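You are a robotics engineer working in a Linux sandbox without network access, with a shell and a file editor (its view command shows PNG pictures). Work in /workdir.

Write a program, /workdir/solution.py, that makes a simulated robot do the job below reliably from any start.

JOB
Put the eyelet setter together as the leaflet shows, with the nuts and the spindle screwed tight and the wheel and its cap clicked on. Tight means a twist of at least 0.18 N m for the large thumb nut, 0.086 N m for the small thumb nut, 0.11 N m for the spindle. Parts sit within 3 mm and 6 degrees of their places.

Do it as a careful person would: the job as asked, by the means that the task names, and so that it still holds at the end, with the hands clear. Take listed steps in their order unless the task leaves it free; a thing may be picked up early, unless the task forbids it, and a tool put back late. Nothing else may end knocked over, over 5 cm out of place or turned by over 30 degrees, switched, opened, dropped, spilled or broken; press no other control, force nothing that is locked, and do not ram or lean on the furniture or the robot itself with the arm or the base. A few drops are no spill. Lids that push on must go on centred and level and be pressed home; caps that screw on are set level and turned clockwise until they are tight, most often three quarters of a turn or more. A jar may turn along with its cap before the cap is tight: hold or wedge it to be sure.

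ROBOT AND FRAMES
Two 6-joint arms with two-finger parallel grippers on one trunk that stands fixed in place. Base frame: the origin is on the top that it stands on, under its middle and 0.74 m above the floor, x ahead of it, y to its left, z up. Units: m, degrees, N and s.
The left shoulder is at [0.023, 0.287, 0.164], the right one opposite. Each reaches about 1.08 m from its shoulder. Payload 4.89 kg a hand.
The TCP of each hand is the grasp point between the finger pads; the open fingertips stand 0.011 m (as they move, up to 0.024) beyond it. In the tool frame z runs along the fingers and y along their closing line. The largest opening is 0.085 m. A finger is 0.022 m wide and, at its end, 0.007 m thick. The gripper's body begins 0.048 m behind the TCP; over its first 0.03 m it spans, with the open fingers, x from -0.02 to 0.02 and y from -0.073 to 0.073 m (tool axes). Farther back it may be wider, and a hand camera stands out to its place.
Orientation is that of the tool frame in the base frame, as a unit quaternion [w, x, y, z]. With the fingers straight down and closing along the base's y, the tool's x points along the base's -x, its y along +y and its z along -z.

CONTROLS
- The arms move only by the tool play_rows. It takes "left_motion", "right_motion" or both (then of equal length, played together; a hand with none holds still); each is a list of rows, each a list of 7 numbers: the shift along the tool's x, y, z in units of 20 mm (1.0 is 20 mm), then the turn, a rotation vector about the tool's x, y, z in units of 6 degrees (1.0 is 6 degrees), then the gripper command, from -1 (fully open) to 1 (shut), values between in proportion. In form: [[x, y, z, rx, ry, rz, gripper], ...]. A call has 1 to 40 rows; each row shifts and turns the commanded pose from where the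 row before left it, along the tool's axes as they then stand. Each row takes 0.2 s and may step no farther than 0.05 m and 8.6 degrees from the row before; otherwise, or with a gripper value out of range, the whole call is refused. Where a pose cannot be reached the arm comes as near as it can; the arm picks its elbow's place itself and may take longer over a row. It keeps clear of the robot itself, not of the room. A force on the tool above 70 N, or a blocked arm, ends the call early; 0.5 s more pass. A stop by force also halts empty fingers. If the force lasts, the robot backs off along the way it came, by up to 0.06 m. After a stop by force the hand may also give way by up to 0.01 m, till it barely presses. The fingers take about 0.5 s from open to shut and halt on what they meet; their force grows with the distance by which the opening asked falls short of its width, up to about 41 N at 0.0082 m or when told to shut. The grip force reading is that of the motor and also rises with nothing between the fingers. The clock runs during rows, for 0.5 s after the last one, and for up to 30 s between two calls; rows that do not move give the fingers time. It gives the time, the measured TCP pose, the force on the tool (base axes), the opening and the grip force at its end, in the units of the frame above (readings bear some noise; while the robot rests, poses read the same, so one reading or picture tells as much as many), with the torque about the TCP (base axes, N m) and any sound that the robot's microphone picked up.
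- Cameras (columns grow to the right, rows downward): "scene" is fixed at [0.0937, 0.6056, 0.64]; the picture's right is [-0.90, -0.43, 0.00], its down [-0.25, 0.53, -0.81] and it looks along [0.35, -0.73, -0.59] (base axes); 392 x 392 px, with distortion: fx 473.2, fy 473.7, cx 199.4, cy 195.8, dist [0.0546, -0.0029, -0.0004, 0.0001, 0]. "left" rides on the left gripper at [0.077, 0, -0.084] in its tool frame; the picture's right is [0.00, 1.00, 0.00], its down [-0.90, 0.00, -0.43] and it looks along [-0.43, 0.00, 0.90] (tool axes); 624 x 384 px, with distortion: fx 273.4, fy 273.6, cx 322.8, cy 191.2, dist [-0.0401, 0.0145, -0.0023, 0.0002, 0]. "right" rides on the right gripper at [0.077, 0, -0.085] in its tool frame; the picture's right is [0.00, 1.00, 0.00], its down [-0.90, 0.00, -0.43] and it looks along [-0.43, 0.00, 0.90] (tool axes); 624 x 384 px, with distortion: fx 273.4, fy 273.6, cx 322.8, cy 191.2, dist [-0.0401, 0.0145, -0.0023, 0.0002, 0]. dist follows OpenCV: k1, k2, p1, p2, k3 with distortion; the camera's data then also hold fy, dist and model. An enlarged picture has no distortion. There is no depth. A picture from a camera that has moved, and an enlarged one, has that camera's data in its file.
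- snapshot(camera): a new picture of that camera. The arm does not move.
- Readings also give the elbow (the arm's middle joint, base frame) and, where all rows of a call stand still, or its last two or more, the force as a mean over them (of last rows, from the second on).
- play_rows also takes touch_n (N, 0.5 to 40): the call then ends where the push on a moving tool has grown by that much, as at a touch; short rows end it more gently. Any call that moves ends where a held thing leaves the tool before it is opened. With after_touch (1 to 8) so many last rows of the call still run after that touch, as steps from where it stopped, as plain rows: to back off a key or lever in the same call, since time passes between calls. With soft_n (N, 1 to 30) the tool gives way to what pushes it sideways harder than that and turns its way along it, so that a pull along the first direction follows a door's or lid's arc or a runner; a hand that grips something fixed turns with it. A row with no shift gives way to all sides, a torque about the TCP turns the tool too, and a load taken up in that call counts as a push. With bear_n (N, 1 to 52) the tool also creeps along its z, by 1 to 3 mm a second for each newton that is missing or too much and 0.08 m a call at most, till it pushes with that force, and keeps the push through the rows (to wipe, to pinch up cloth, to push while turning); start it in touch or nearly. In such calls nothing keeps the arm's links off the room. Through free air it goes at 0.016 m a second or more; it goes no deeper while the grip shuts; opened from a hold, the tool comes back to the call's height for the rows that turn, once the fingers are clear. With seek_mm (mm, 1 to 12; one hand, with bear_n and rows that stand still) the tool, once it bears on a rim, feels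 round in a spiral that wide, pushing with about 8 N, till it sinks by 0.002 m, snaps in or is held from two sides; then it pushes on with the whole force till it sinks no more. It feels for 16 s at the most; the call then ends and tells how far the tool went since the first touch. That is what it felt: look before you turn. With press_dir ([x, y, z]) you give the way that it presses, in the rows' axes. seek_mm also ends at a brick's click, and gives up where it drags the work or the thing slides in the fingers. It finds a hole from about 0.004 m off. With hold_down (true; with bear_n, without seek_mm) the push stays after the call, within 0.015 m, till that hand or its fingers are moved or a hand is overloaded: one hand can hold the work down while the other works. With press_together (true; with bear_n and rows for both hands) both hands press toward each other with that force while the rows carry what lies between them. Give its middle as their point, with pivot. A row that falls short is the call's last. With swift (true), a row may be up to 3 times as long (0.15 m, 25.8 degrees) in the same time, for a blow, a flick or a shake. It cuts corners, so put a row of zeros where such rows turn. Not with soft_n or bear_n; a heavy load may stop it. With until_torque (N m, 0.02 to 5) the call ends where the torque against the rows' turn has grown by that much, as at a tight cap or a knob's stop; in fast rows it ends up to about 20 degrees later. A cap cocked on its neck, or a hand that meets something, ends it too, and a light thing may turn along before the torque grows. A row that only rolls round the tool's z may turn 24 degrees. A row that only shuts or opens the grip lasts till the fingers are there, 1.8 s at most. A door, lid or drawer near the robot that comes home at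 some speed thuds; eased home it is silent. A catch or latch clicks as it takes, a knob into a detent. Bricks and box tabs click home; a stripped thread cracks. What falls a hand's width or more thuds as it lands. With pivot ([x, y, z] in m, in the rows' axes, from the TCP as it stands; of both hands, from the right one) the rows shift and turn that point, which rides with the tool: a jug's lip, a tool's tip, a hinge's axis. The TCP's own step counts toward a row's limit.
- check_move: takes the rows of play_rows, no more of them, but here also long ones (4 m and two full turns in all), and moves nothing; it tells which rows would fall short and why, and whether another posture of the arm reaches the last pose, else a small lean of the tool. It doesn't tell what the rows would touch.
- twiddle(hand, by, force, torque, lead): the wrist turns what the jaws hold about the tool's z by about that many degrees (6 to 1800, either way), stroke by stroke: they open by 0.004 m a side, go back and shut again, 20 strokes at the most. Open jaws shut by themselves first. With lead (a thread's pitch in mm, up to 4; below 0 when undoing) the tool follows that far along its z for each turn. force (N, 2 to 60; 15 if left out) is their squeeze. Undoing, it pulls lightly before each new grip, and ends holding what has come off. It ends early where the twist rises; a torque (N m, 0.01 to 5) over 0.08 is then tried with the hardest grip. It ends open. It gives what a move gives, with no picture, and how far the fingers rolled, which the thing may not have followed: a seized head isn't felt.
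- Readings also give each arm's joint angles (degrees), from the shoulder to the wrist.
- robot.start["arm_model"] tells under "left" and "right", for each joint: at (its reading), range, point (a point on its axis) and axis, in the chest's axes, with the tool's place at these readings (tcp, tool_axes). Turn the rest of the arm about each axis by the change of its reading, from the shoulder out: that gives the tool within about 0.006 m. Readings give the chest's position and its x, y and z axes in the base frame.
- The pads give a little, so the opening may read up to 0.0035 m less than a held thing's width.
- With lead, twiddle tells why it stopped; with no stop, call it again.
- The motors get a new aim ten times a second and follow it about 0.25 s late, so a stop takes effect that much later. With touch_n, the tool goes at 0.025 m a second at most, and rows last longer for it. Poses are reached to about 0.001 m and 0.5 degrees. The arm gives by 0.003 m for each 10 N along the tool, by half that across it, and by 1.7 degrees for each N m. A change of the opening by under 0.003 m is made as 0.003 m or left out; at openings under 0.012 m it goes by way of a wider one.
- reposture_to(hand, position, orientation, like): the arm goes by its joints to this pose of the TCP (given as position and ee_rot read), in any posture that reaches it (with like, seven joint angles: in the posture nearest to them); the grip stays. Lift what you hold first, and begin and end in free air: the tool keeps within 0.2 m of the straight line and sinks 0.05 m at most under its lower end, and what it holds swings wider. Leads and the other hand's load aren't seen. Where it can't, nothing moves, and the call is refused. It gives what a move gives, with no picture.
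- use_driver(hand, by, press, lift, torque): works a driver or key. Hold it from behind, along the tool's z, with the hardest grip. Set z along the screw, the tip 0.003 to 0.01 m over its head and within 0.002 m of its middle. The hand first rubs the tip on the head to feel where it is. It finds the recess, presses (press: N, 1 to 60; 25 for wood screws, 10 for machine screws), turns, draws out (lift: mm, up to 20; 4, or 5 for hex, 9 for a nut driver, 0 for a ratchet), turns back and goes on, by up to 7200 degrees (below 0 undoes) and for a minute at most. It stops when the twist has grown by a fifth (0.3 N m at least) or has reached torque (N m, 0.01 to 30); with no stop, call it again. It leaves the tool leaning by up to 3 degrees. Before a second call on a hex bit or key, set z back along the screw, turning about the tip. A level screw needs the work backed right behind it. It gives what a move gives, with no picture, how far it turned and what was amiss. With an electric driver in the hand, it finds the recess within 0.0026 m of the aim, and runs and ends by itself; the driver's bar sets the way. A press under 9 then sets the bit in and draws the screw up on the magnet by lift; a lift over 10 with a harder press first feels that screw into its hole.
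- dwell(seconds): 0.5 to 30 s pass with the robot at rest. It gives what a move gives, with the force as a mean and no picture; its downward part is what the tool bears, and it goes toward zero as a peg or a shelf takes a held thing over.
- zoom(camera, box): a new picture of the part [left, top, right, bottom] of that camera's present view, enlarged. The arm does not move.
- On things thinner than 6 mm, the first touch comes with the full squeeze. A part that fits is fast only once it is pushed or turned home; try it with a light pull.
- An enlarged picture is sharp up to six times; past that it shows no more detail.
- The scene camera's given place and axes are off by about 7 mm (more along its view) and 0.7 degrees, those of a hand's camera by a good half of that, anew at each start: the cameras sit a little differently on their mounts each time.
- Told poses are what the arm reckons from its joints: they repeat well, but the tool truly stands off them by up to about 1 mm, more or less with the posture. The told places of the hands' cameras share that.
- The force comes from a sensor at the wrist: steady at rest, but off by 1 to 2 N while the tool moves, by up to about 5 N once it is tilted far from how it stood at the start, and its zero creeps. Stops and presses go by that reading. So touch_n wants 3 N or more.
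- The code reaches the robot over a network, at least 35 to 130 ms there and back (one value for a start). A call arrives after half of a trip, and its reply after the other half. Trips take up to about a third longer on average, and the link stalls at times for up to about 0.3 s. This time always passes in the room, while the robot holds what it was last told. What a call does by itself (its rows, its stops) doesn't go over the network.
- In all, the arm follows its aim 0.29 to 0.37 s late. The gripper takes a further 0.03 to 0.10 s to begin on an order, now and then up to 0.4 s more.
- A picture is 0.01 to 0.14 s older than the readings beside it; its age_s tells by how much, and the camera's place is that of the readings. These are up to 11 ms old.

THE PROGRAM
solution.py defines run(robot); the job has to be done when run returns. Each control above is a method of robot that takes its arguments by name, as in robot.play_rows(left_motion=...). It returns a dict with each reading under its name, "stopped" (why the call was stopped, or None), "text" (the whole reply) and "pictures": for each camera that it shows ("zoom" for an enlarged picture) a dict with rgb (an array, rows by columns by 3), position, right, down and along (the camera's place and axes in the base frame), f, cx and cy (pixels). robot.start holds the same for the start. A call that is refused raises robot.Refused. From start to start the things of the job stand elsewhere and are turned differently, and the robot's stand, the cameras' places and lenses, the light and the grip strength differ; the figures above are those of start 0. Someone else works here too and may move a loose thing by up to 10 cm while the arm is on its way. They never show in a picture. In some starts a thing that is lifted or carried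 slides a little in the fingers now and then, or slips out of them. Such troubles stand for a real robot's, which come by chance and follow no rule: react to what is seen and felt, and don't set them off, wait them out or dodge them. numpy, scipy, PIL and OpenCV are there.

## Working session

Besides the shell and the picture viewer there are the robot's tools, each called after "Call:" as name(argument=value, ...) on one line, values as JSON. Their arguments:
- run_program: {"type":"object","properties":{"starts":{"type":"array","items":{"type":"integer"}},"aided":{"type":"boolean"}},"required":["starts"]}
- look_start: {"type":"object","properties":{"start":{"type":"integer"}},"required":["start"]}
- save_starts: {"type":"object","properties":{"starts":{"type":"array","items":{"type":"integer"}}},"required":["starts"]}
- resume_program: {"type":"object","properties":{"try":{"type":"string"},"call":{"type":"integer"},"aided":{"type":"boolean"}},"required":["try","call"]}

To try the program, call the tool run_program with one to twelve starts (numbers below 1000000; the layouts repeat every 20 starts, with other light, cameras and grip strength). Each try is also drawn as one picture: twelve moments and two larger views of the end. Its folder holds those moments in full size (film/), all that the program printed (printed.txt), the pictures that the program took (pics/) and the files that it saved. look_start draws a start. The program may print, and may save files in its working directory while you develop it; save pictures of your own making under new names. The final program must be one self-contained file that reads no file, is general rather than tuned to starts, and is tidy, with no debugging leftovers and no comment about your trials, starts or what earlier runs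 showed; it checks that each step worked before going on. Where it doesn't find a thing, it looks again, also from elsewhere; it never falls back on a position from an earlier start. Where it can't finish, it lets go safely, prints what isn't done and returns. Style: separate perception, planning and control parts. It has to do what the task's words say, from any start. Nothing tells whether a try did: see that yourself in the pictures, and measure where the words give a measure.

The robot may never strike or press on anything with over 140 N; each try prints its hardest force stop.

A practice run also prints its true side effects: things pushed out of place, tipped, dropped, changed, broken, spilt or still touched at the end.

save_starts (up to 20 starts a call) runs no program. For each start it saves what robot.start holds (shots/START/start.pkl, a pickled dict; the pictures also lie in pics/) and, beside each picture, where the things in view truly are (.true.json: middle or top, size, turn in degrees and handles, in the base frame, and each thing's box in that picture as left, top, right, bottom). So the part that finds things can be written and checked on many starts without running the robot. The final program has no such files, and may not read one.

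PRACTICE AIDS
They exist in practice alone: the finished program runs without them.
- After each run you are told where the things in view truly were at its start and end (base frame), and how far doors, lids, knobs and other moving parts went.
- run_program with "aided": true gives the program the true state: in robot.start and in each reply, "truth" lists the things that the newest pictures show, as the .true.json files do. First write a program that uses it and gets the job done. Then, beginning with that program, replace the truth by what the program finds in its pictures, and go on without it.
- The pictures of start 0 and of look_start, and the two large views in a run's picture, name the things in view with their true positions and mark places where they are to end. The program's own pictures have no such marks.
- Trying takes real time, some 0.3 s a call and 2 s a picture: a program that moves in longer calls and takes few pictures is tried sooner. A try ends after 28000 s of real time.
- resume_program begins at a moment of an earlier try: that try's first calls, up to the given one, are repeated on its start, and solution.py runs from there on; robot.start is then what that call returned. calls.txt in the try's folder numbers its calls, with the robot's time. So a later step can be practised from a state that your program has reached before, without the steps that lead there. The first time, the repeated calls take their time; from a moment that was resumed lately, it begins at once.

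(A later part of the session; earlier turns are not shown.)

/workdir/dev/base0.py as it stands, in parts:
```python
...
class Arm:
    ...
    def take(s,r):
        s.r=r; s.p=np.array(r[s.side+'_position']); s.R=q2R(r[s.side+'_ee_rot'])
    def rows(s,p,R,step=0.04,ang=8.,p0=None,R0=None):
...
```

Call:
run_program(starts=[0])

```text
start 0: the program ran to its end; ended at 88 s after 61 calls; force stops 0; side effects: none; picture: runs/007_start0/film.png
truly, at the start (base frame, m): lower die middle [0.48, -0.005, 0.037], turned -90.0 degrees; cloth fence middle [0.27, -0.14, 0.016], turned -87.0 degrees; return spring middle [0.414, 0.175, 0.029], turned -161.0 degrees; buffer middle [0.232, 0.113, 0.015], turned 59.0 degrees; return spring middle [0.427, -0.306, 0.029], turned -54.0 degrees; buffer middle [0.309, -0.247, 0.015], turned -107.0 degrees; ram plate middle [0.36, 0.162, 0.016], turned -87.0 degrees; top punch middle [0.499, -0.428, 0.028], turned -34.0 degrees; yoke middle [0.37, -0.43, 0.016], turned -18.0 degrees; large thumb nut middle [0.154, -0.114, 0.007], turned 50.0 degrees; large thumb nut middle [0.265, -0.275, 0.016], turned 90.0 degrees; small thumb nut middle [0.275, 0.141, 0.016], turned -168.0 degrees; spindle middle [0.491, -0.21, 0.022], turned -122.0 degrees; hand wheel middle [0.548, 0.169, 0.02], turned -26.0 degrees; hub cap middle [0.439, -0.254, 0.015], turned -122.0 degrees; leaflet middle [0.634, -0.14, 0.142], turned -90.0 degrees
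truly, at the end (base frame, m): lower die middle [0.48, -0.005, 0.037], turned -90.0 degrees; cloth fence middle [0.27, -0.14, 0.016], turned -87.0 degrees; return spring middle [0.414, 0.175, 0.029], turned -161.0 degrees; buffer middle [0.232, 0.113, 0.015], turned 59.0 degrees; return spring middle [0.427, -0.306, 0.029], turned -54.0 degrees; buffer middle [0.309, -0.247, 0.015], turned -107.0 degrees; ram plate middle [0.36, 0.162, 0.016], turned -87.0 degrees; top punch middle [0.499, -0.428, 0.028], turned -34.0 degrees; yoke middle [0.37, -0.43, 0.016], turned -18.0 degrees; large thumb nut middle [0.154, -0.114, 0.007], turned 50.0 degrees; large thumb nut middle [0.265, -0.275, 0.016], turned 90.0 degrees; small thumb nut middle [0.275, 0.141, 0.016], turned -168.0 degrees; spindle middle [0.491, -0.21, 0.022], turned -122.0 degrees; hand wheel middle [0.548, 0.169, 0.02], turned -26.0 degrees; hub cap middle [0.439, -0.254, 0.015], turned -122.0 degrees; setter base middle [0.38, -0.14, 0.071], turned -90.0 degrees
 [ 0.2 -0.2 -0.8] [0.0, 0.0, 1.0, 0.0]
[ 0.  0. -1.] 1 0 {} [-0.1 -0.2 -0.7] [0.0, 0.0, 1.0, 0.0]
[ 0.  0. -5.] 10 0 {} [ 0.  -0.4  0. ] [0.0, 0.0, 1.0, 0.0]
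[0. 0. 5.] 10 0 {} [-0.1 -0.3 -0.7] [0.0, 0.0, 1.0, 0.0]
[ 0.  0. -5.] 10 0 {} [-0.2 -0.2 -0.4] [0.0, 0.0, 1.0, 0.0]
[0. 0. 5.] 10 0 {} [ 0.1 -0.4  0. ] [0.0, 0.0, 1.0, 0.0]
[ 0.  0. -5.] 10 0 {} [-0.1 -0.5 -0.3] [0.0, 0.0, 1.0, 0.0]
[0. 0. 5.] 10 0 {} [-0.1 -0.4 -0.7] [0.0, 0.0, 1.0, 0.0]
[ 0.  0. -5.] 1 4 {} [-0.8  0.4 -0.4] [0.0, 0.0, 1.0, 0.0]
[0. 0. 5.] 1 4 {} [-0.2 -0.4 -0.2] [0.0, 0.0, 1.0, 0.0]
[ 0.  0. -5.] 1 4 {} [-0.8  0.3 -0.6] [0.0, 0.0, 1.0, 0.0]
[0. 0. 5.] 1 4 {} [-0.8  0.4 -0.5] [0.0, 0.0, 1.0, 0.0]
[ 0.  0. -5.] 1 4 {} [-0.6  0.4 -0.8] [0.0, 0.0, 1.0, 0.0]
[0. 0. 5.] 1 4 {} [-0.7  0.4 -0.5] [0.0, 0.0, 1.0, 0.0]
[ 0.  0. -5.] 5 0 {'touch_n': 4} [-0.5  0.5 -0.7] [0.0, 0.0, 1.0, 0.0]
[0. 0. 5.] 5 0 {'touch_n': 4} [ 0.4 -0.  -0.8] [0.0, 0.0, 1.0, 0.0]
[ 0.  0. -5.] 5 0 {'touch_n': 4} [ 0.  -0.2 -0.4] [0.0, 0.0, 1.0, 0.0]
[0. 0. 5.] 5 0 {'touch_n': 4} [ 0.  -0.  -0.5] [0.0, 0.0, 1.0, 0.0]
[ 0.  0. -5.] 5 0 {'touch_n': 4} [ 0.1 -0.3 -0.3] [0.0, 0.0, 1.0, 0.0]
[0. 0. 5.] 5 0 {'touch_n': 4} [-0.1 -0.2 -0.5] [0.0, 0.0, 1.0, 0.0]
[ 0.  0. -5.] 5 0 {'soft_n': 4} [ 0.  -0.3 -0.9] [0.0, 0.0, 1.0, 0.0]
[0. 0. 5.] 5 0 {'soft_n': 4} [-0.3 -0.3 -0.7] [0.0, 0.0, 1.0, 0.0]
[ 0.  0. -5.] 5 0 {'soft_n': 4} [-0.3 -0.2 -0.6] [0.0, 0.0, 1.0, 0.0]
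[0. 0. 5.] 5 0 {'soft_n': 4} [-0.2 -0.2 -0.3] [0.0, 0.0, 1.0, 0.0]
[ 0.  0. -5.] 5 0 {'soft_n': 4} [-0.3 -0.5 -0.3] [0.0, 0.0, 1.0, 0.0]
[0. 0. 5.] 5 0 {'soft_n': 4} [-0.4 -0.3 -0.6] [0.0, 0.0, 1.0, 0.0]
{'stopped': None, 'text': 'left hand would fall short: row 1, 2 (row 1: joint 3 at its end (1 is at the shoulder); short by 0.15 m and 0.0 degrees; no clear posture reaches the last pose from here)', 'left hand would fall short': 'row 1, 2 (row 1: joint 3 at its end (1 is at the shoulder); short by 0.15 m and 0.0 degrees; no clear posture reaches the last pose from here)', 'pictures': {}}
{'stopped': None, 'text': 'every row is in reach', 'every row is in reach': '', 'pictures': {}}
{'stopped': None, 'text': 'left hand would fall short: row 2 (row 2: joint 6 at its end (1 is at the shoulder); short by 0.001 m and 48.0 degrees; another posture of the arm reaches the last pose)', 'left hand would fall short': 'row 2 (row 2: joint 6 at its end (1 is at the shoulder); short by 0.001 m and 48.0 degrees; another posture of the arm reaches the last pose)', 'pictures': {}}
```

```bash
cd /workdir; d=$(ls -d runs/*|tail -1); head -42 $d/printed.txt
```

```text
right go [ 0.45 -0.56  0.35] err [-0.6  0.6 -0.1] [ 0.23 -0.11  0.  ] None 2.6 []
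left go [0.35 0.02 0.15] err [-0.2  0.1  0.2] [ 0.11 -0.11  0.  ] None 5.0 []
[ 0.  0. -5.] 1 0 {} [ 0.   0.  -0.8] [0.0, 0.0, 1.0, 0.0]
[0. 0. 5.] 1 0 {} [-0.2  0.  -0.7] [0.0, 0.0, 1.0, 0.0]
[ 0.  0. -5.] 1 0 {} [ 0.  -0.1 -0.7] [0.0, 0.0, 1.0, 0.0]
[0. 0. 5.] 1 0 {} [-0.3  0.  -0.8] [0.0, 0.0, 1.0, 0.0]
[ 0.  0. -5.] 1 0 {} [-0.2  0.1 -0.2] [0.0, 0.0, 1.0, 0.0]
[0. 0. 5.] 1 0 {} [ 0.  -0.1 -0.3] [0.0, 0.0, 1.0, 0.0]
[ 0.  0. -5.] 1 0 {} [-0.3  0.  -0.5] [0.0, 0.0, 1.0, 0.0]
[0. 0. 5.] 1 0 {} [-0.3 -0.1 -0.2] [0.0, 0.0, 1.0, 0.0]
[0.1 0.  0. ] 1 0 {} [-0.4 -0.1 -0.2] [0.0, 0.0, 1.0, 0.0]
[0.1 0.  0. ] 1 0 {} [-0.5 -0.1 -0.2] [0.0, 0.0, 1.0, 0.0]
[0.1 0.  0. ] 1 0 {} [-0.6 -0.1 -0.2] [0.0, 0.0, 1.0, 0.0]
[0.1 0.  0. ] 1 0 {} [-0.7 -0.1 -0.2] [0.0, 0.0, 1.0, 0.0]
[0.1 0.  0. ] 1 0 {} [-0.8 -0.1 -0.2] [0.0, 0.0, 1.0, 0.0]
[0.1 0.  0. ] 1 0 {} [ 0.1  0.6 -0.5] [0.0, 0.0, 1.0, 0.0]
[0.2 0.  0. ] 1 0 {} [-0.2  0.5 -0.5] [0.0, 0.0, 1.0, 0.0]
[0.2 0.  0. ] 1 0 {} [-0.4  0.6 -0.5] [0.0, 0.0, 1.0, 0.0]
[0.2 0.  0. ] 1 0 {} [-0.6  0.5 -0.5] [0.0, 0.0, 1.0, 0.0]
[0.2 0.  0. ] 1 0 {} [-0.8  0.5 -0.5] [0.0, 0.0, 1.0, 0.0]
[0.2 0.  0. ] 1 0 {} [ 0.1  0.  -0.4] [0.0, 0.0, 1.0, 0.0]
[0.2 0.  0. ] 1 0 {} [-0.2  0.  -0.3] [0.0, 0.0, 1.0, 0.0]
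[-0.3  0.   0. ] 1 0 {} [ 0.1  0.  -0.3] [0.0, 0.0, 1.0, 0.0]
[-0.3  0.   0. ] 1 0 {} [ 0.4  0.  -0.3] [0.0, 0.0, 1.0, 0.0]
[-0.3  0.   0. ] 1 0 {} [-0.2 -0.5 -0.3] [0.0, 0.0, 1.0, 0.0]
[-0.3  0.   0. ] 1 0 {} [ 0.1 -0.5 -0.3] [0.0, 0.0, 1.0, 0.0]
[0.  0.5 0. ] 1 0 {} [-0.4 -0.1 -0.4] [0.0, 0.0, 1.0, 0.0]
[0.  0.5 0. ] 1 0 {} [-0.5 -0.6 -0.5] [0.0, 0.0, 1.0, 0.0]
[0.  0.5 0. ] 1 0 {} [ 0.2  0.2 -0.5] [0.0, 0.0, 1.0, 0.0]
[0.  0.5 0. ] 1 0 {} [ 0.1 -0.3 -0.5] [0.0, 0.0, 1.0, 0.0]
[ 0.  0. -1.] 1 0 {} [ 0.  -0.4 -0.4] [0.0, 0.0, 1.0, 0.0]
[ 0.  0. -1.] 1 0 {} [ 0.  -0.2 -0.8] [0.0, 0.0, 1.0, 0.0]
[ 0.  0. -1.] 1 0 {} [ 0.2 -0.2 -0.8] [0.0, 0.0, 1.0, 0.0]
[ 0.  0. -1.] 1 0 {} [-0.1 -0.2 -0.7] [0.0, 0.0, 1.0, 0.0]
[ 0.  0. -5.] 10 0 {} [ 0.  -0.4  0. ] [0.0, 0.0, 1.0, 0.0]
[0. 0. 5.] 10 0 {} [-0.1 -0.3 -0.7] [0.0, 0.0, 1.0, 0.0]
[ 0.  0. -5.] 10 0 {} [-0.2 -0.2 -0.4] [0.0, 0.0, 1.0, 0.0]
[0. 0. 5.] 10 0 {} [ 0.1 -0.4  0. ] [0.0, 0.0, 1.0, 0.0]
[ 0.  0. -5.] 10 0 {} [-0.1 -0.5 -0.3] [0.0, 0.0, 1.0, 0.0]
[0. 0. 5.] 10 0 {} [-0.1 -0.4 -0.7] [0.0, 0.0, 1.0, 0.0]
[ 0.  0. -5.] 1 4 {} [-0.8  0.4 -0.4] [0.0, 0.0, 1.0, 0.0]
[0. 0. 5.] 1 4 {} [-0.2 -0.4 -0.2] [0.0, 0.0, 1.0, 0.0]
```

```bash
cd /workdir; mkdir -p src; cat > src/a_head.py <<'EOF'
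"""Puts the eyelet setter together with two arms and their hand cameras.

Parts of this file: geometry, the models of the things, perception, planning, control, the job.
Lengths are in metres unless they are marked as millimetres; angles are in degrees.
"""
from dataclasses import dataclass, field

import cv2
import numpy as np
from scipy import ndimage
from scipy.spatial import cKDTree
from scipy.spatial.transform import Rotation

# ======================================================================================
# Geometry
# ======================================================================================

MM = 0.001
X, Y, Z = np.eye(3)


def unit(v):
    v = np.asarray(v, float)
    return v / np.maximum(np.linalg.norm(v, axis=-1, keepdims=True), 1e-12)


def norm(v):
    return float(np.linalg.norm(v))


def turn(axis, degrees):
    return Rotation.from_rotvec(unit(axis) * np.radians(degrees)).as_matrix()


def turn_between(a, b):
    """The smallest rotation that takes direction a to direction b."""
    a, b = unit(a), unit(b)
    axis = np.cross(a, b)
    if norm(axis) < 1e-9:
        axis = np.cross(a, X if abs(a[0]) < 0.9 else Y)
    return turn(axis, angle_between(a, b))


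def angle_between(a, b):
    return float(np.degrees(np.arccos(np.clip(unit(a) @ unit(b), -1, 1))))


def heading(v):
    return float(np.degrees(np.arctan2(v[1], v[0])))


def wrap(degrees, period=360):
    return (degrees + period / 2) % period - period / 2


class Pose:
    """A rigid frame: rotation R and origin p."""

    def __init__(self, p=(0, 0, 0), R=None):
        self.p = np.array(p, float)
        self.R = np.eye(3) if R is None else np.array(R, float)

    def __matmul__(self, other):
        return Pose(self.at(other.p), self.R @ other.R)

    def inverse(self):
        return Pose(-self.R.T @ self.p, self.R.T)

    def at(self, points):
        return np.asarray(points, float) @ self.R.T + self.p

    def local(self, points):
        return (np.asarray(points, float) - self.p) @ self.R

    def shifted(self, shift):
        return Pose(self.p + shift, self.R)

    def turned(self, rotation, about=None):
        about = self.p if about is None else about
        return Pose(about + rotation @ (self.p - about), rotation @ self.R)

    def nudged(self, twist):
        """Shifted by twist[:3] and turned about its origin by twist[3:] (radians)."""
        return Pose(self.p + twist[:3], Rotation.from_rotvec(twist[3:]).as_matrix() @ self.R)

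    @property
    def axis(self):
        return self.R[:, 2]

    @property
    def tilt(self):
        return angle_between(self.axis, Z)

    @property
    def yaw(self):
        return heading(self.R[:, 0])

EOF
cat > src/b_shapes.py <<'EOF'

# ======================================================================================
# Models of the things (given in millimetres)
# ======================================================================================

def ring(radius, z, count, centre=(0, 0)):
    """Points of a level circle and its tangents there."""
    a = (np.arange(count) + 0.5) * 2 * np.pi / count
    points = np.c_[centre[0] + radius * np.cos(a), centre[1] + radius * np.sin(a), np.full(count, z)]
    return points, np.c_[-np.sin(a), np.cos(a), np.zeros(count)]


def line(a, b, spacing):
    """Points of a straight edge, short of its ends, and its direction there."""
    count = int(np.clip(norm(b - a) / spacing, 1, 40))
    t = ((np.arange(count) + 0.5) / count)[:, None]
    return a + t * (b - a), np.tile(unit(b - a), (count, 1))


class Turned:
    """A round solid. Its profile lists (radius, height) from the foot to the top."""

    def __init__(self, profile, centre=(0, 0)):
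        self.profile = np.array(profile, float) * MM
        self.centre = np.array(centre, float) * MM
        self.corners = self.profile[np.r_[True, np.diff(self.profile, axis=0).any(axis=1)]]

    def contains(self, points, margin=0.0):
        r, z = self.profile.T
        radius = np.interp(points[..., 2], z + 1e-8 * np.arange(len(z)), r)
        across = np.hypot(points[..., 0] - self.centre[0], points[..., 1] - self.centre[1])
        return (across < radius + margin) & (points[..., 2] > z[0] - margin) & (points[..., 2] < z[-1] + margin)

    def edges(self, eye):
        out = [ring(r, z, int(np.clip(r / (0.3 * MM), 12, 56)), self.centre) for r, z in self.corners]
        toward = eye[:2] - self.centre
        distance = norm(toward)
        for (r0, z0), (r1, z1) in zip(self.profile, self.profile[1:]):
            if z1 - z0 < 2 * MM:
                continue
            seen_radius = r0 + (r1 - r0) * (eye[2] - z0) / (z1 - z0)
            if abs(seen_radius) >= distance:
                continue
            for side in (1, -1):
                a = np.arctan2(toward[1], toward[0]) + side * np.arccos(seen_radius / distance)
                out_dir = np.array([np.cos(a), np.sin(a)])
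                out.append(line(np.r_[self.centre + r0 * out_dir, z0], np.r_[self.centre + r1 * out_dir, z1], 1.3 * MM))
        return out

    def hulls(self):
        return [np.vstack([ring(r0, z0, 20, self.centre)[0], ring(r1, z1, 20, self.centre)[0]])
                for (r0, z0), (r1, z1) in zip(self.profile, self.profile[1:]) if z1 > z0]


class Block:
    """A box, centred on its z axis."""

    def __init__(self, length, width, foot, top):
        self.low = np.array([-length / 2, -width / 2, foot]) * MM
        self.high = np.array([length / 2, width / 2, top]) * MM
        self.vertices = np.array([np.where([i & 1, i & 2, i & 4], self.high, self.low) for i in range(8)])

    def contains(self, points, margin=0.0):
        return ((points > self.low - margin) & (points < self.high + margin)).all(axis=-1)

    def edges(self, eye):
        return [line(self.vertices[i], self.vertices[i | bit], 2.2 * MM)
                for i in range(8) for bit in (1, 2, 4) if not i & bit]

    def hulls(self):
        return [self.vertices]


def bore(diameter, foot, top, centre=(0, 0)):
    return Turned([(diameter / 2, foot), (diameter / 2, top)], centre)


class Shape:
    """Solids with bores through them."""

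    def __init__(self, solids, bores=()):
        self.solids, self.bores = list(solids), list(bores)
        self.hulls = [hull for solid in self.solids for hull in solid.hulls()]
        self.vertices = np.vstack(self.hulls)
        self.low, self.high = self.vertices.min(axis=0), self.vertices.max(axis=0)
        self.radius = float(np.linalg.norm(self.vertices, axis=1).max())

    def contains(self, points, margin=0.0):
        inside = np.zeros(points.shape[:-1], bool)
        near = ((points > self.low - margin) & (points < self.high + margin)).all(axis=-1)
        points = points[near]
        solid = np.any([s.contains(points, margin) for s in self.solids], axis=0)
        for hole in self.bores:
            solid &= ~hole.contains(points, -margin)
        inside[near] = solid
        return inside

    def edges(self, eye):
        """Points and tangents of all creases and of the outline as seen from eye, hidden ones too."""
        found = [edge for solid in self.solids for edge in solid.edges(eye)]
        found += [ring(r, z, 24, hole.centre) for hole in self.bores for r, z in hole.corners]
        return np.vstack([p for p, _ in found]), np.vstack([t for _, t in found])

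    def hides(self, points, eye, margin=-0.15 * MM, first=0.5 * MM):
        """Which of the points lie behind this shape as seen from eye."""
        rays = unit(eye - points)
        with np.errstate(divide="ignore", invalid="ignore"):
            spans = (np.array([self.low - abs(margin), self.high + abs(margin)])[:, None] - points) / rays
        enter = np.maximum(np.nanmax(spans.min(axis=0), axis=1), first)
        leave = np.nanmin(spans.max(axis=0), axis=1)
        crossing = leave > enter
        steps = np.linspace(0, 1, 36) ** 1.5
        along = enter[crossing, None] + (leave - enter)[crossing, None] * steps
        hidden = np.zeros(len(points), bool)
        samples = points[crossing, None] + along[..., None] * rays[crossing, None]
        hidden[crossing] = self.contains(samples, margin).any(axis=1)
        return hidden

EOF
cat > dev/calib0.py <<'EOF'
import sys,pickle
exec(open('src/a_head.py').read()); exec(open('src/b_shapes.py').read())
class View:
    def __init__(s,pic,corr=None):
        s.rgb=pic['rgb']; s.f,s.c=pic['f'],np.array([pic['cx'],pic['cy']])
        R=np.array([pic['right'],pic['down'],pic['along']]).T
        s.told=Pose(pic['position'],Rotation.from_matrix(R).as_matrix()); s.pose=s.told if corr is None else s.told@corr
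        s.feat=cv2.GaussianBlur(s.rgb.astype(np.float32),(0,0),0.8)
    def project(s,P):
        q=s.pose.local(P); return q[...,:2]/q[...,2:]*s.f+s.c
    def ray(s,uv): return unit(np.r_[(np.array(uv)-s.c)/s.f,1]@s.pose.R.T)
def visible(v,shape,pose):
    eye=pose.local(v.pose.p); P,T=shape.edges(eye); k=~shape.hides(P,eye); P=pose.at(P[k]); T=T[k]@pose.R.T
    uv=v.project(P); t=unit(v.project(P+T*1e-4)-uv); n=np.c_[-t[:,1],t[:,0]]
    h,w=v.rgb.shape[:2]; k=(uv>3).all(1)&(uv<[w-4,h-4]).all(1)
    return P[k],uv[k],n[k]
def search(v,uv,n,L):
    s=np.arange(-L-2,L+3); t=np.c_[n[:,1],-n[:,0]]
    prof=0
    for d in (-1.5,0,1.5):
        g=((uv+d*t)[:,None]+n[:,None]*s[None,:,None]).astype(np.float32)
        prof=prof+cv2.remap(v.feat,g[...,0],g[...,1],cv2.INTER_LINEAR,borderMode=cv2.BORDER_REPLICATE)/3
    g=np.linalg.norm(prof[:,2:]-prof[:,:-2],axis=2)/2
    m=g[:,1:-1]; pk=(m>=g[:,:-2])&(m>g[:,2:]); s=s[2:-2]
    sc=np.where(pk,m/(m+8)*np.exp(-0.5*(s/(0.7*L))**2),0); j=sc.argmax(1); i=np.arange(len(j))
    a,b,c=g[i,j],g[i,j+1],g[i,j+2]
    off=s[j]+np.clip(0.5*(a-c)/np.minimum(a-2*b+c,-1e-6),-.5,.5)
    return off,np.where(pk[i,j],b*b/(b*b+16),0)
def fit(views,shape,pose,dofs,cam=False,corr=None,Ls=(20,14,9,6,4,3,2,2),prior=0):
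    corr=corr or Pose()
    for L in Ls:
        A=[];B=[];W=[]
        for v in views:
            if cam: v.pose=v.told@corr
            P,uv,n=visible(v,shape,pose)
            if not len(P): continue
            off,w=search(v,uv,n,L)
            q=v.pose.local(P); gl=np.c_[n,-(n*q[:,:2]).sum(1)/q[:,2]]*v.f/q[:,2:]; g=gl@v.pose.R.T
            J=np.c_[g,np.cross(P-pose.p,g)][:,dofs]
            if cam: J=np.c_[J,-gl@corr.R.T,-np.cross(q,gl)@corr.R.T]
            A.append(J);B.append(off);W.append(w)
        A,B,W=np.vstack(A),np.concatenate(B),np.concatenate(W); x=np.zeros(A.shape[1])
        for it in range(6):
            r=B-A@x; w=W/(1+(r/max(0.7,L*0.5*0.7**it))**2)
            x=np.linalg.solve(A.T@(A*w[:,None])+np.eye(len(x))*1e2,A.T@(w*B))
        tw=np.zeros(6); tw[dofs]=x[:len(dofs)]; pose=pose.nudged(tw)
        if cam: corr=corr.nudged(x[len(dofs):])
    for v in views:
        if cam: v.pose=v.told@corr
    return pose,corr,np.median(np.abs(r))
def overlay(v,shape,pose,sc=2):
    im=cv2.resize(v.rgb[:,:,::-1].copy(),None,fx=sc,fy=sc,interpolation=cv2.INTER_CUBIC)
    for u in visible(v,shape,pose)[1]: cv2.circle(im,tuple(np.round((u+.5)*sc-.5).astype(int)),1,(255,0,255),-1)
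    return im
def load(f,corr=None): return View(pickle.load(open(f,'rb')),corr)
EOF
cat > dev/c1.py <<'EOF'
exec(open('dev/calib0.py').read())
from scipy.optimize import least_squares
def mk(cx=-12,cy=47,px=38,py=25,sx=38,sy=-20,hd=13,sh=92):
    col=[(6,22),(6,sh-0.8),(5.2,sh),(4,sh),(4,122),(3,124)]
    return Shape([Block(110,150,0,22),Turned(col,(cx,cy)),Turned(col,(cx,-cy)),Turned([(2.5,22),(2.5,38),(1.3,40)],(px,py)),Turned([(3,22),(3,49),(2,51)],(sx,sy))],[bore(hd,0,22,(cx,0))])
C={}
for s in 'lr':
    vs=[load(f'runs/006_start0/c{s}{k}.pkl') for k in range(5)]
    pose,corr,res=fit(vs,Shape([Block(110,150,0,22)]),Pose([0.38,-0.14,0.009]),[0,1,5],True,Ls=(25,20,14,9,6,4,3,2,2))
    print(pose.p,pose.yaw,corr.p*1000,np.degrees(Rotation.from_matrix(corr.R).as_rotvec()),res); C[s]=corr
    for v in vs:
        p2,_,r=fit([v],Shape([Block(110,150,0,22)]),pose,[0,1,2,5],Ls=(3,2)); print('  ',np.round((p2.p-pose.p)*1000,2),round(p2.yaw,2),r)
    for name,sh in [('hole',Shape([Turned([(6.5,21.9),(6.5,22)],(-12,0))]))]+[(f'col{y}',Shape([Turned([(6,22),(6,91),(4,92),(4,122),(3,124)],(-12,y))])) for y in (47,-47)]+[('pin',Shape([Turned([(2.5,22),(2.5,38),(1.3,40)],(38,25))])),('stud',Shape([Turned([(3,22),(3,49),(2,51)],(38,-20))]))]:
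        p2,_,r=fit(vs,sh,pose,[0,1,2],Ls=(8,6,4,3,2)); print('  ',name,np.round((p2.p-pose.p)*1000,2),r)
pickle.dump({k:(c.p,c.R) for k,c in C.items()},open('dev/corr0.pkl','wb'))
ims=[overlay(load(f'runs/005_start0/s{k}.pkl',C['r']),mk(),pose,1.3) for k in range(3)]+[overlay(vs[1],mk(),pose,1.3)]
ims=[cv2.resize(i,(811,499)) for i in ims]
cv2.imwrite('pics/m1.png',np.vstack([np.hstack(ims[:2]),np.hstack(ims[2:])]))
EOF
time python3 dev/c1.py
```

```text
[ 0.37981494 -0.13957198  0.009     ] -1.2091935736762618 [-0.19906216  1.432448   10.84724358] [ 0.2018892  -0.33915047  1.18558368] 0.13381562763636515
   [ 0.09 -0.05  0.04] -1.19 0.19479986898814788
   [-0.1   0.1   0.29] -1.21 0.07667637655845005
   [-0.03  0.03  0.14] -1.2 0.07188898340360005
   [ 0.06  0.08 -0.09] -1.21 0.04418233004594813
   [ 0.01 -0.02 -0.18] -1.24 0.08176942984830438
   hole [-0.05  0.03  0.46] 0.12144455144823314
   col47 [0.07 0.96 1.58] 0.34030073261278304
   col-47 [ 0.02 -0.97  1.55] 0.30471301132465184
   pin [-1.9  -0.94  0.37] 0.22966885169240317
   stud [-1.87 -0.05 -1.64] 0.31712477556910756
[ 0.3793014 -0.1404979  0.009    ] -5.688194596752122 [3.55251035 2.78960748 1.49000083] [-0.03975504 -2.80462244  5.39753346] 0.13290870013827125
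   [-0.01  0.2   0.01] -5.7 0.08676839547045806
   [ 0.04 -0.   -0.11] -5.7 0.10341924673239786
   [-0.02  0.01  0.04] -5.71 0.06776144878000774
   [ 0.1   0.05 -0.07] -5.69 0.06165630034141202
   [-0.06 -0.13  0.31] -5.72 0.07586046583384203
   hole [-0.01  0.19 -0.28] 0.13104197341902138
   col47 [0.19 1.5  0.08] 0.3375026859730297
   col-47 [ 0.01 -1.19  0.15] 0.3359236091520517
   pin [-1.76 -0.57 -1.09] 0.36471416773768933
   stud [-1.62  0.14 -2.54] 0.45102753095157505
real	0m1.470s
user	0m1.232s
sys	0m0.190s
```

View /workdir/pics/m1.png

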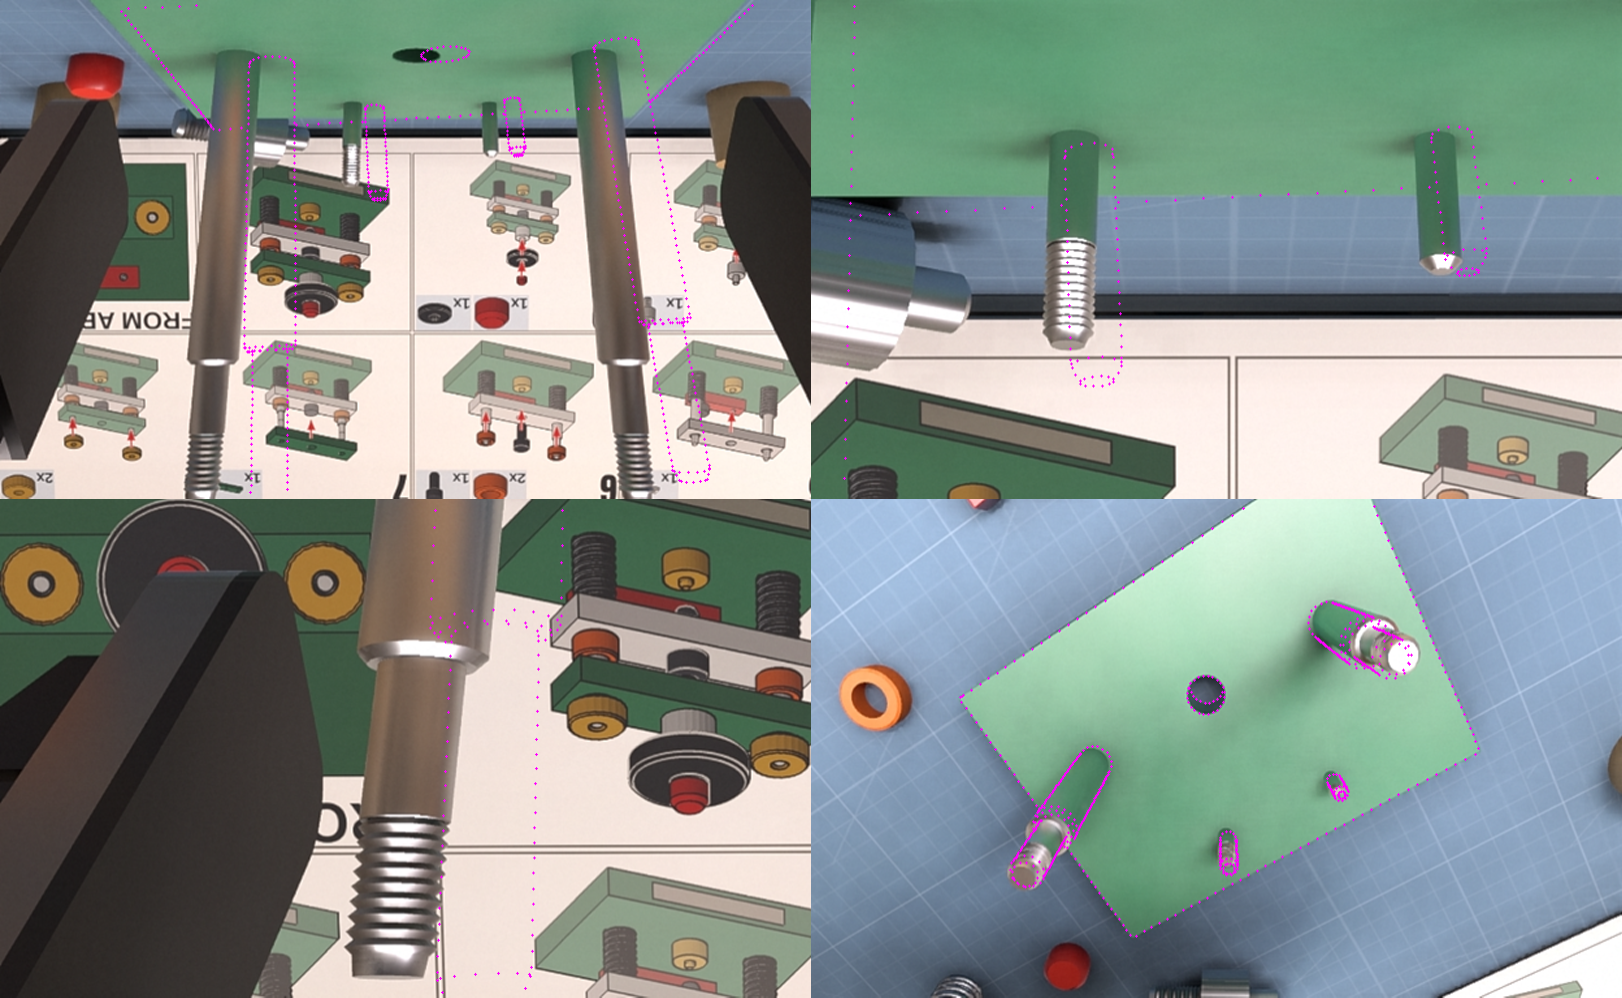

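```bash
cd /workdir; python3 - <<'EOF'
s=open('dev/calib0.py').read()
s=s.replace("x=np.linalg.solve(A.T@(A*w[:,None])+np.eye(len(x))*1e2,A.T@(w*B))","""H=A.T@(A*w[:,None])+np.eye(len(x))*1e2; b=A.T@(w*B)
            if cam:
                pw=prior/np.array([.004]*3+[.007]*3)**2; H[-6:,-6:]+=np.diag(pw); b[-6:]-=pw*np.r_[corr.p,Rotation.from_matrix(corr.R).as_rotvec()]
            x=np.linalg.solve(H,b)""")
open('dev/calib0.py','w').write(s)
EOF
cat > dev/c1.py <<'EOF'
exec(open('dev/calib0.py').read())
def mk(cx=-12,cy=48,px=36,py=24,sx=36,sy=-20,hd=13,sh=94):
    col=[(6,22),(6,sh-0.8),(5.2,sh),(4,sh),(4,122),(3,124)]
    return Shape([Block(110,150,0,22),Turned(col,(cx,cy)),Turned(col,(cx,-cy)),Turned([(2.5,22),(2.5,38),(1.3,40)],(px,py)),Turned([(3,22),(3,47),(2,49)],(sx,sy))],[bore(hd,0,22,(cx,0))])
C={}
for s in 'lr':
    vs=[load(f'runs/006_start0/c{s}{k}.pkl') for k in range(5)]
    pose,corr,res=fit(vs,mk(),Pose([0.38,-0.14,0.009]),[0,1],True,Ls=(25,20,14,9,6,4,3,2,2),prior=1)
    print(pose.p,pose.yaw,corr.p*1000,np.degrees(Rotation.from_matrix(corr.R).as_rotvec()),res)
    vs+=[load(f'runs/004_start0/base_{k}.pkl') for k in ('l' if s=='l' else 'ab')]
    pose,corr,res=fit(vs,mk(),pose,[0,1,5],True,corr,Ls=(14,9,6,4,3,2,2),prior=1)
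    print(pose.p,pose.yaw,corr.p*1000,np.degrees(Rotation.from_matrix(corr.R).as_rotvec()),res); C[s]=corr
    for v in vs:
        p2,_,r=fit([v],mk(),pose,[0,1,2,5],Ls=(3,2)); print('  ',np.round((p2.p-pose.p)*1000,2),round(p2.yaw,2),r)
    for name,sh in [('hole',Shape([Turned([(6.5,21.9),(6.5,22)],(-12,0))]))]+[(f'col{y}',Shape([Turned([(6,22),(6,93),(4,94),(4,122),(3,124)],(-12,y))])) for y in (48,-48)]+[('pin',Shape([Turned([(2.5,22),(2.5,38),(1.3,40)],(36,24))])),('stud',Shape([Turned([(3,22),(3,47),(2,49)],(36,-20))]))]:
        p2,_,r=fit(vs,sh,pose,[0,1,2],Ls=(8,6,4,3,2)); print('  ',name,np.round((p2.p-pose.p)*1000,2),r)
pickle.dump({k:(c.p,c.R) for k,c in C.items()},open('dev/corr0.pkl','wb'))
ims=[overlay(load(f'runs/005_start0/s{k}.pkl',C['r']),mk(),pose,1.3) for k in range(3)]+[overlay(vs[-1],mk(),pose,1.3)]
ims=[cv2.resize(i,(811,499)) for i in ims]
cv2.imwrite('pics/m1.png',np.vstack([np.hstack(ims[:2]),np.hstack(ims[2:])]))
EOF
time python3 dev/c1.py
```

```text
[ 0.37983442 -0.13957669  0.009     ] 0.0 [-1.19827538  0.56455834 11.22730188] [0.02645877 0.16619591 0.103217  ] 0.28634550630799394
[ 0.3798379  -0.13957998  0.009     ] -0.07025507851155267 [-1.06629735  0.59440928 11.24590946] [0.03760067 0.11771837 0.16008981] 0.28936644451753574
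   [ 0.04 -0.    0.1 ] -0.02 0.23617576892082243
   [-0.06 -0.01  0.1 ] -0.02 0.22678415223703752
   [-0.04  0.01 -0.04] -0.09 0.2608528263177462
   [ 0.    0.12 -0.14] -0.13 0.3333540935915638
   [ 0.   -0.01 -0.26] -0.19 0.23267748389473178
   [0.01 0.   0.12] -0.06 0.2309555320499467
   hole [-0.05  0.04  0.24] 0.14985555926323213
   col48 [-0.    0.05  0.61] 0.2291811599036601
   col-48 [ 0.01 -0.04  0.74] 0.265629525217927
   pin [ 0.07 -0.01  0.02] 0.2336937247033563
   stud [ 0.07 -0.06 -0.41] 0.2680721976670235
[ 0.37942978 -0.14042568  0.009     ] 0.0 [-2.19855192  3.11057344  2.07368441] [ 0.03517112 -0.2596523   0.276558  ] 0.37314939864816077
[ 0.37947672 -0.14045944  0.009     ] 0.2306503862059512 [-2.26444758  3.12667128  2.44239001] [ 0.08463865 -0.19358674  0.0951039 ] 0.5720516428401935
   [-0.03  0.16 -0.48] 0.24 0.2476173876705855
   [ 0.05 -0.05 -0.75] 0.25 0.3234399718454831
   [-0.11  0.11 -0.52] 0.2 0.26421854394140426
   [-0.   -0.01 -0.69] 0.09 0.26449855033561415
   [-0.13 -0.09 -0.1 ] 0.14 0.27609660029860983
   [ 0.34  0.46 -1.24] 0.19 0.4527227662308534
   [-0.03 -0.26 -0.25] 0.1 0.44407082939428666
   hole [-0.1   0.09 -0.18] 0.20164734785952632
   col48 [0.06 0.09 0.34] 0.5400208429354918
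   col-48 [ 0.09 -0.05  0.25] 0.46285387166265124
   pin [-0.   -0.01 -0.5 ] 0.4181785756717263
   stud [ 0.14 -0.04 -0.94] 0.5838154011513558
real	0m2.694s
user	0m2.804s
sys	0m0.084s
```

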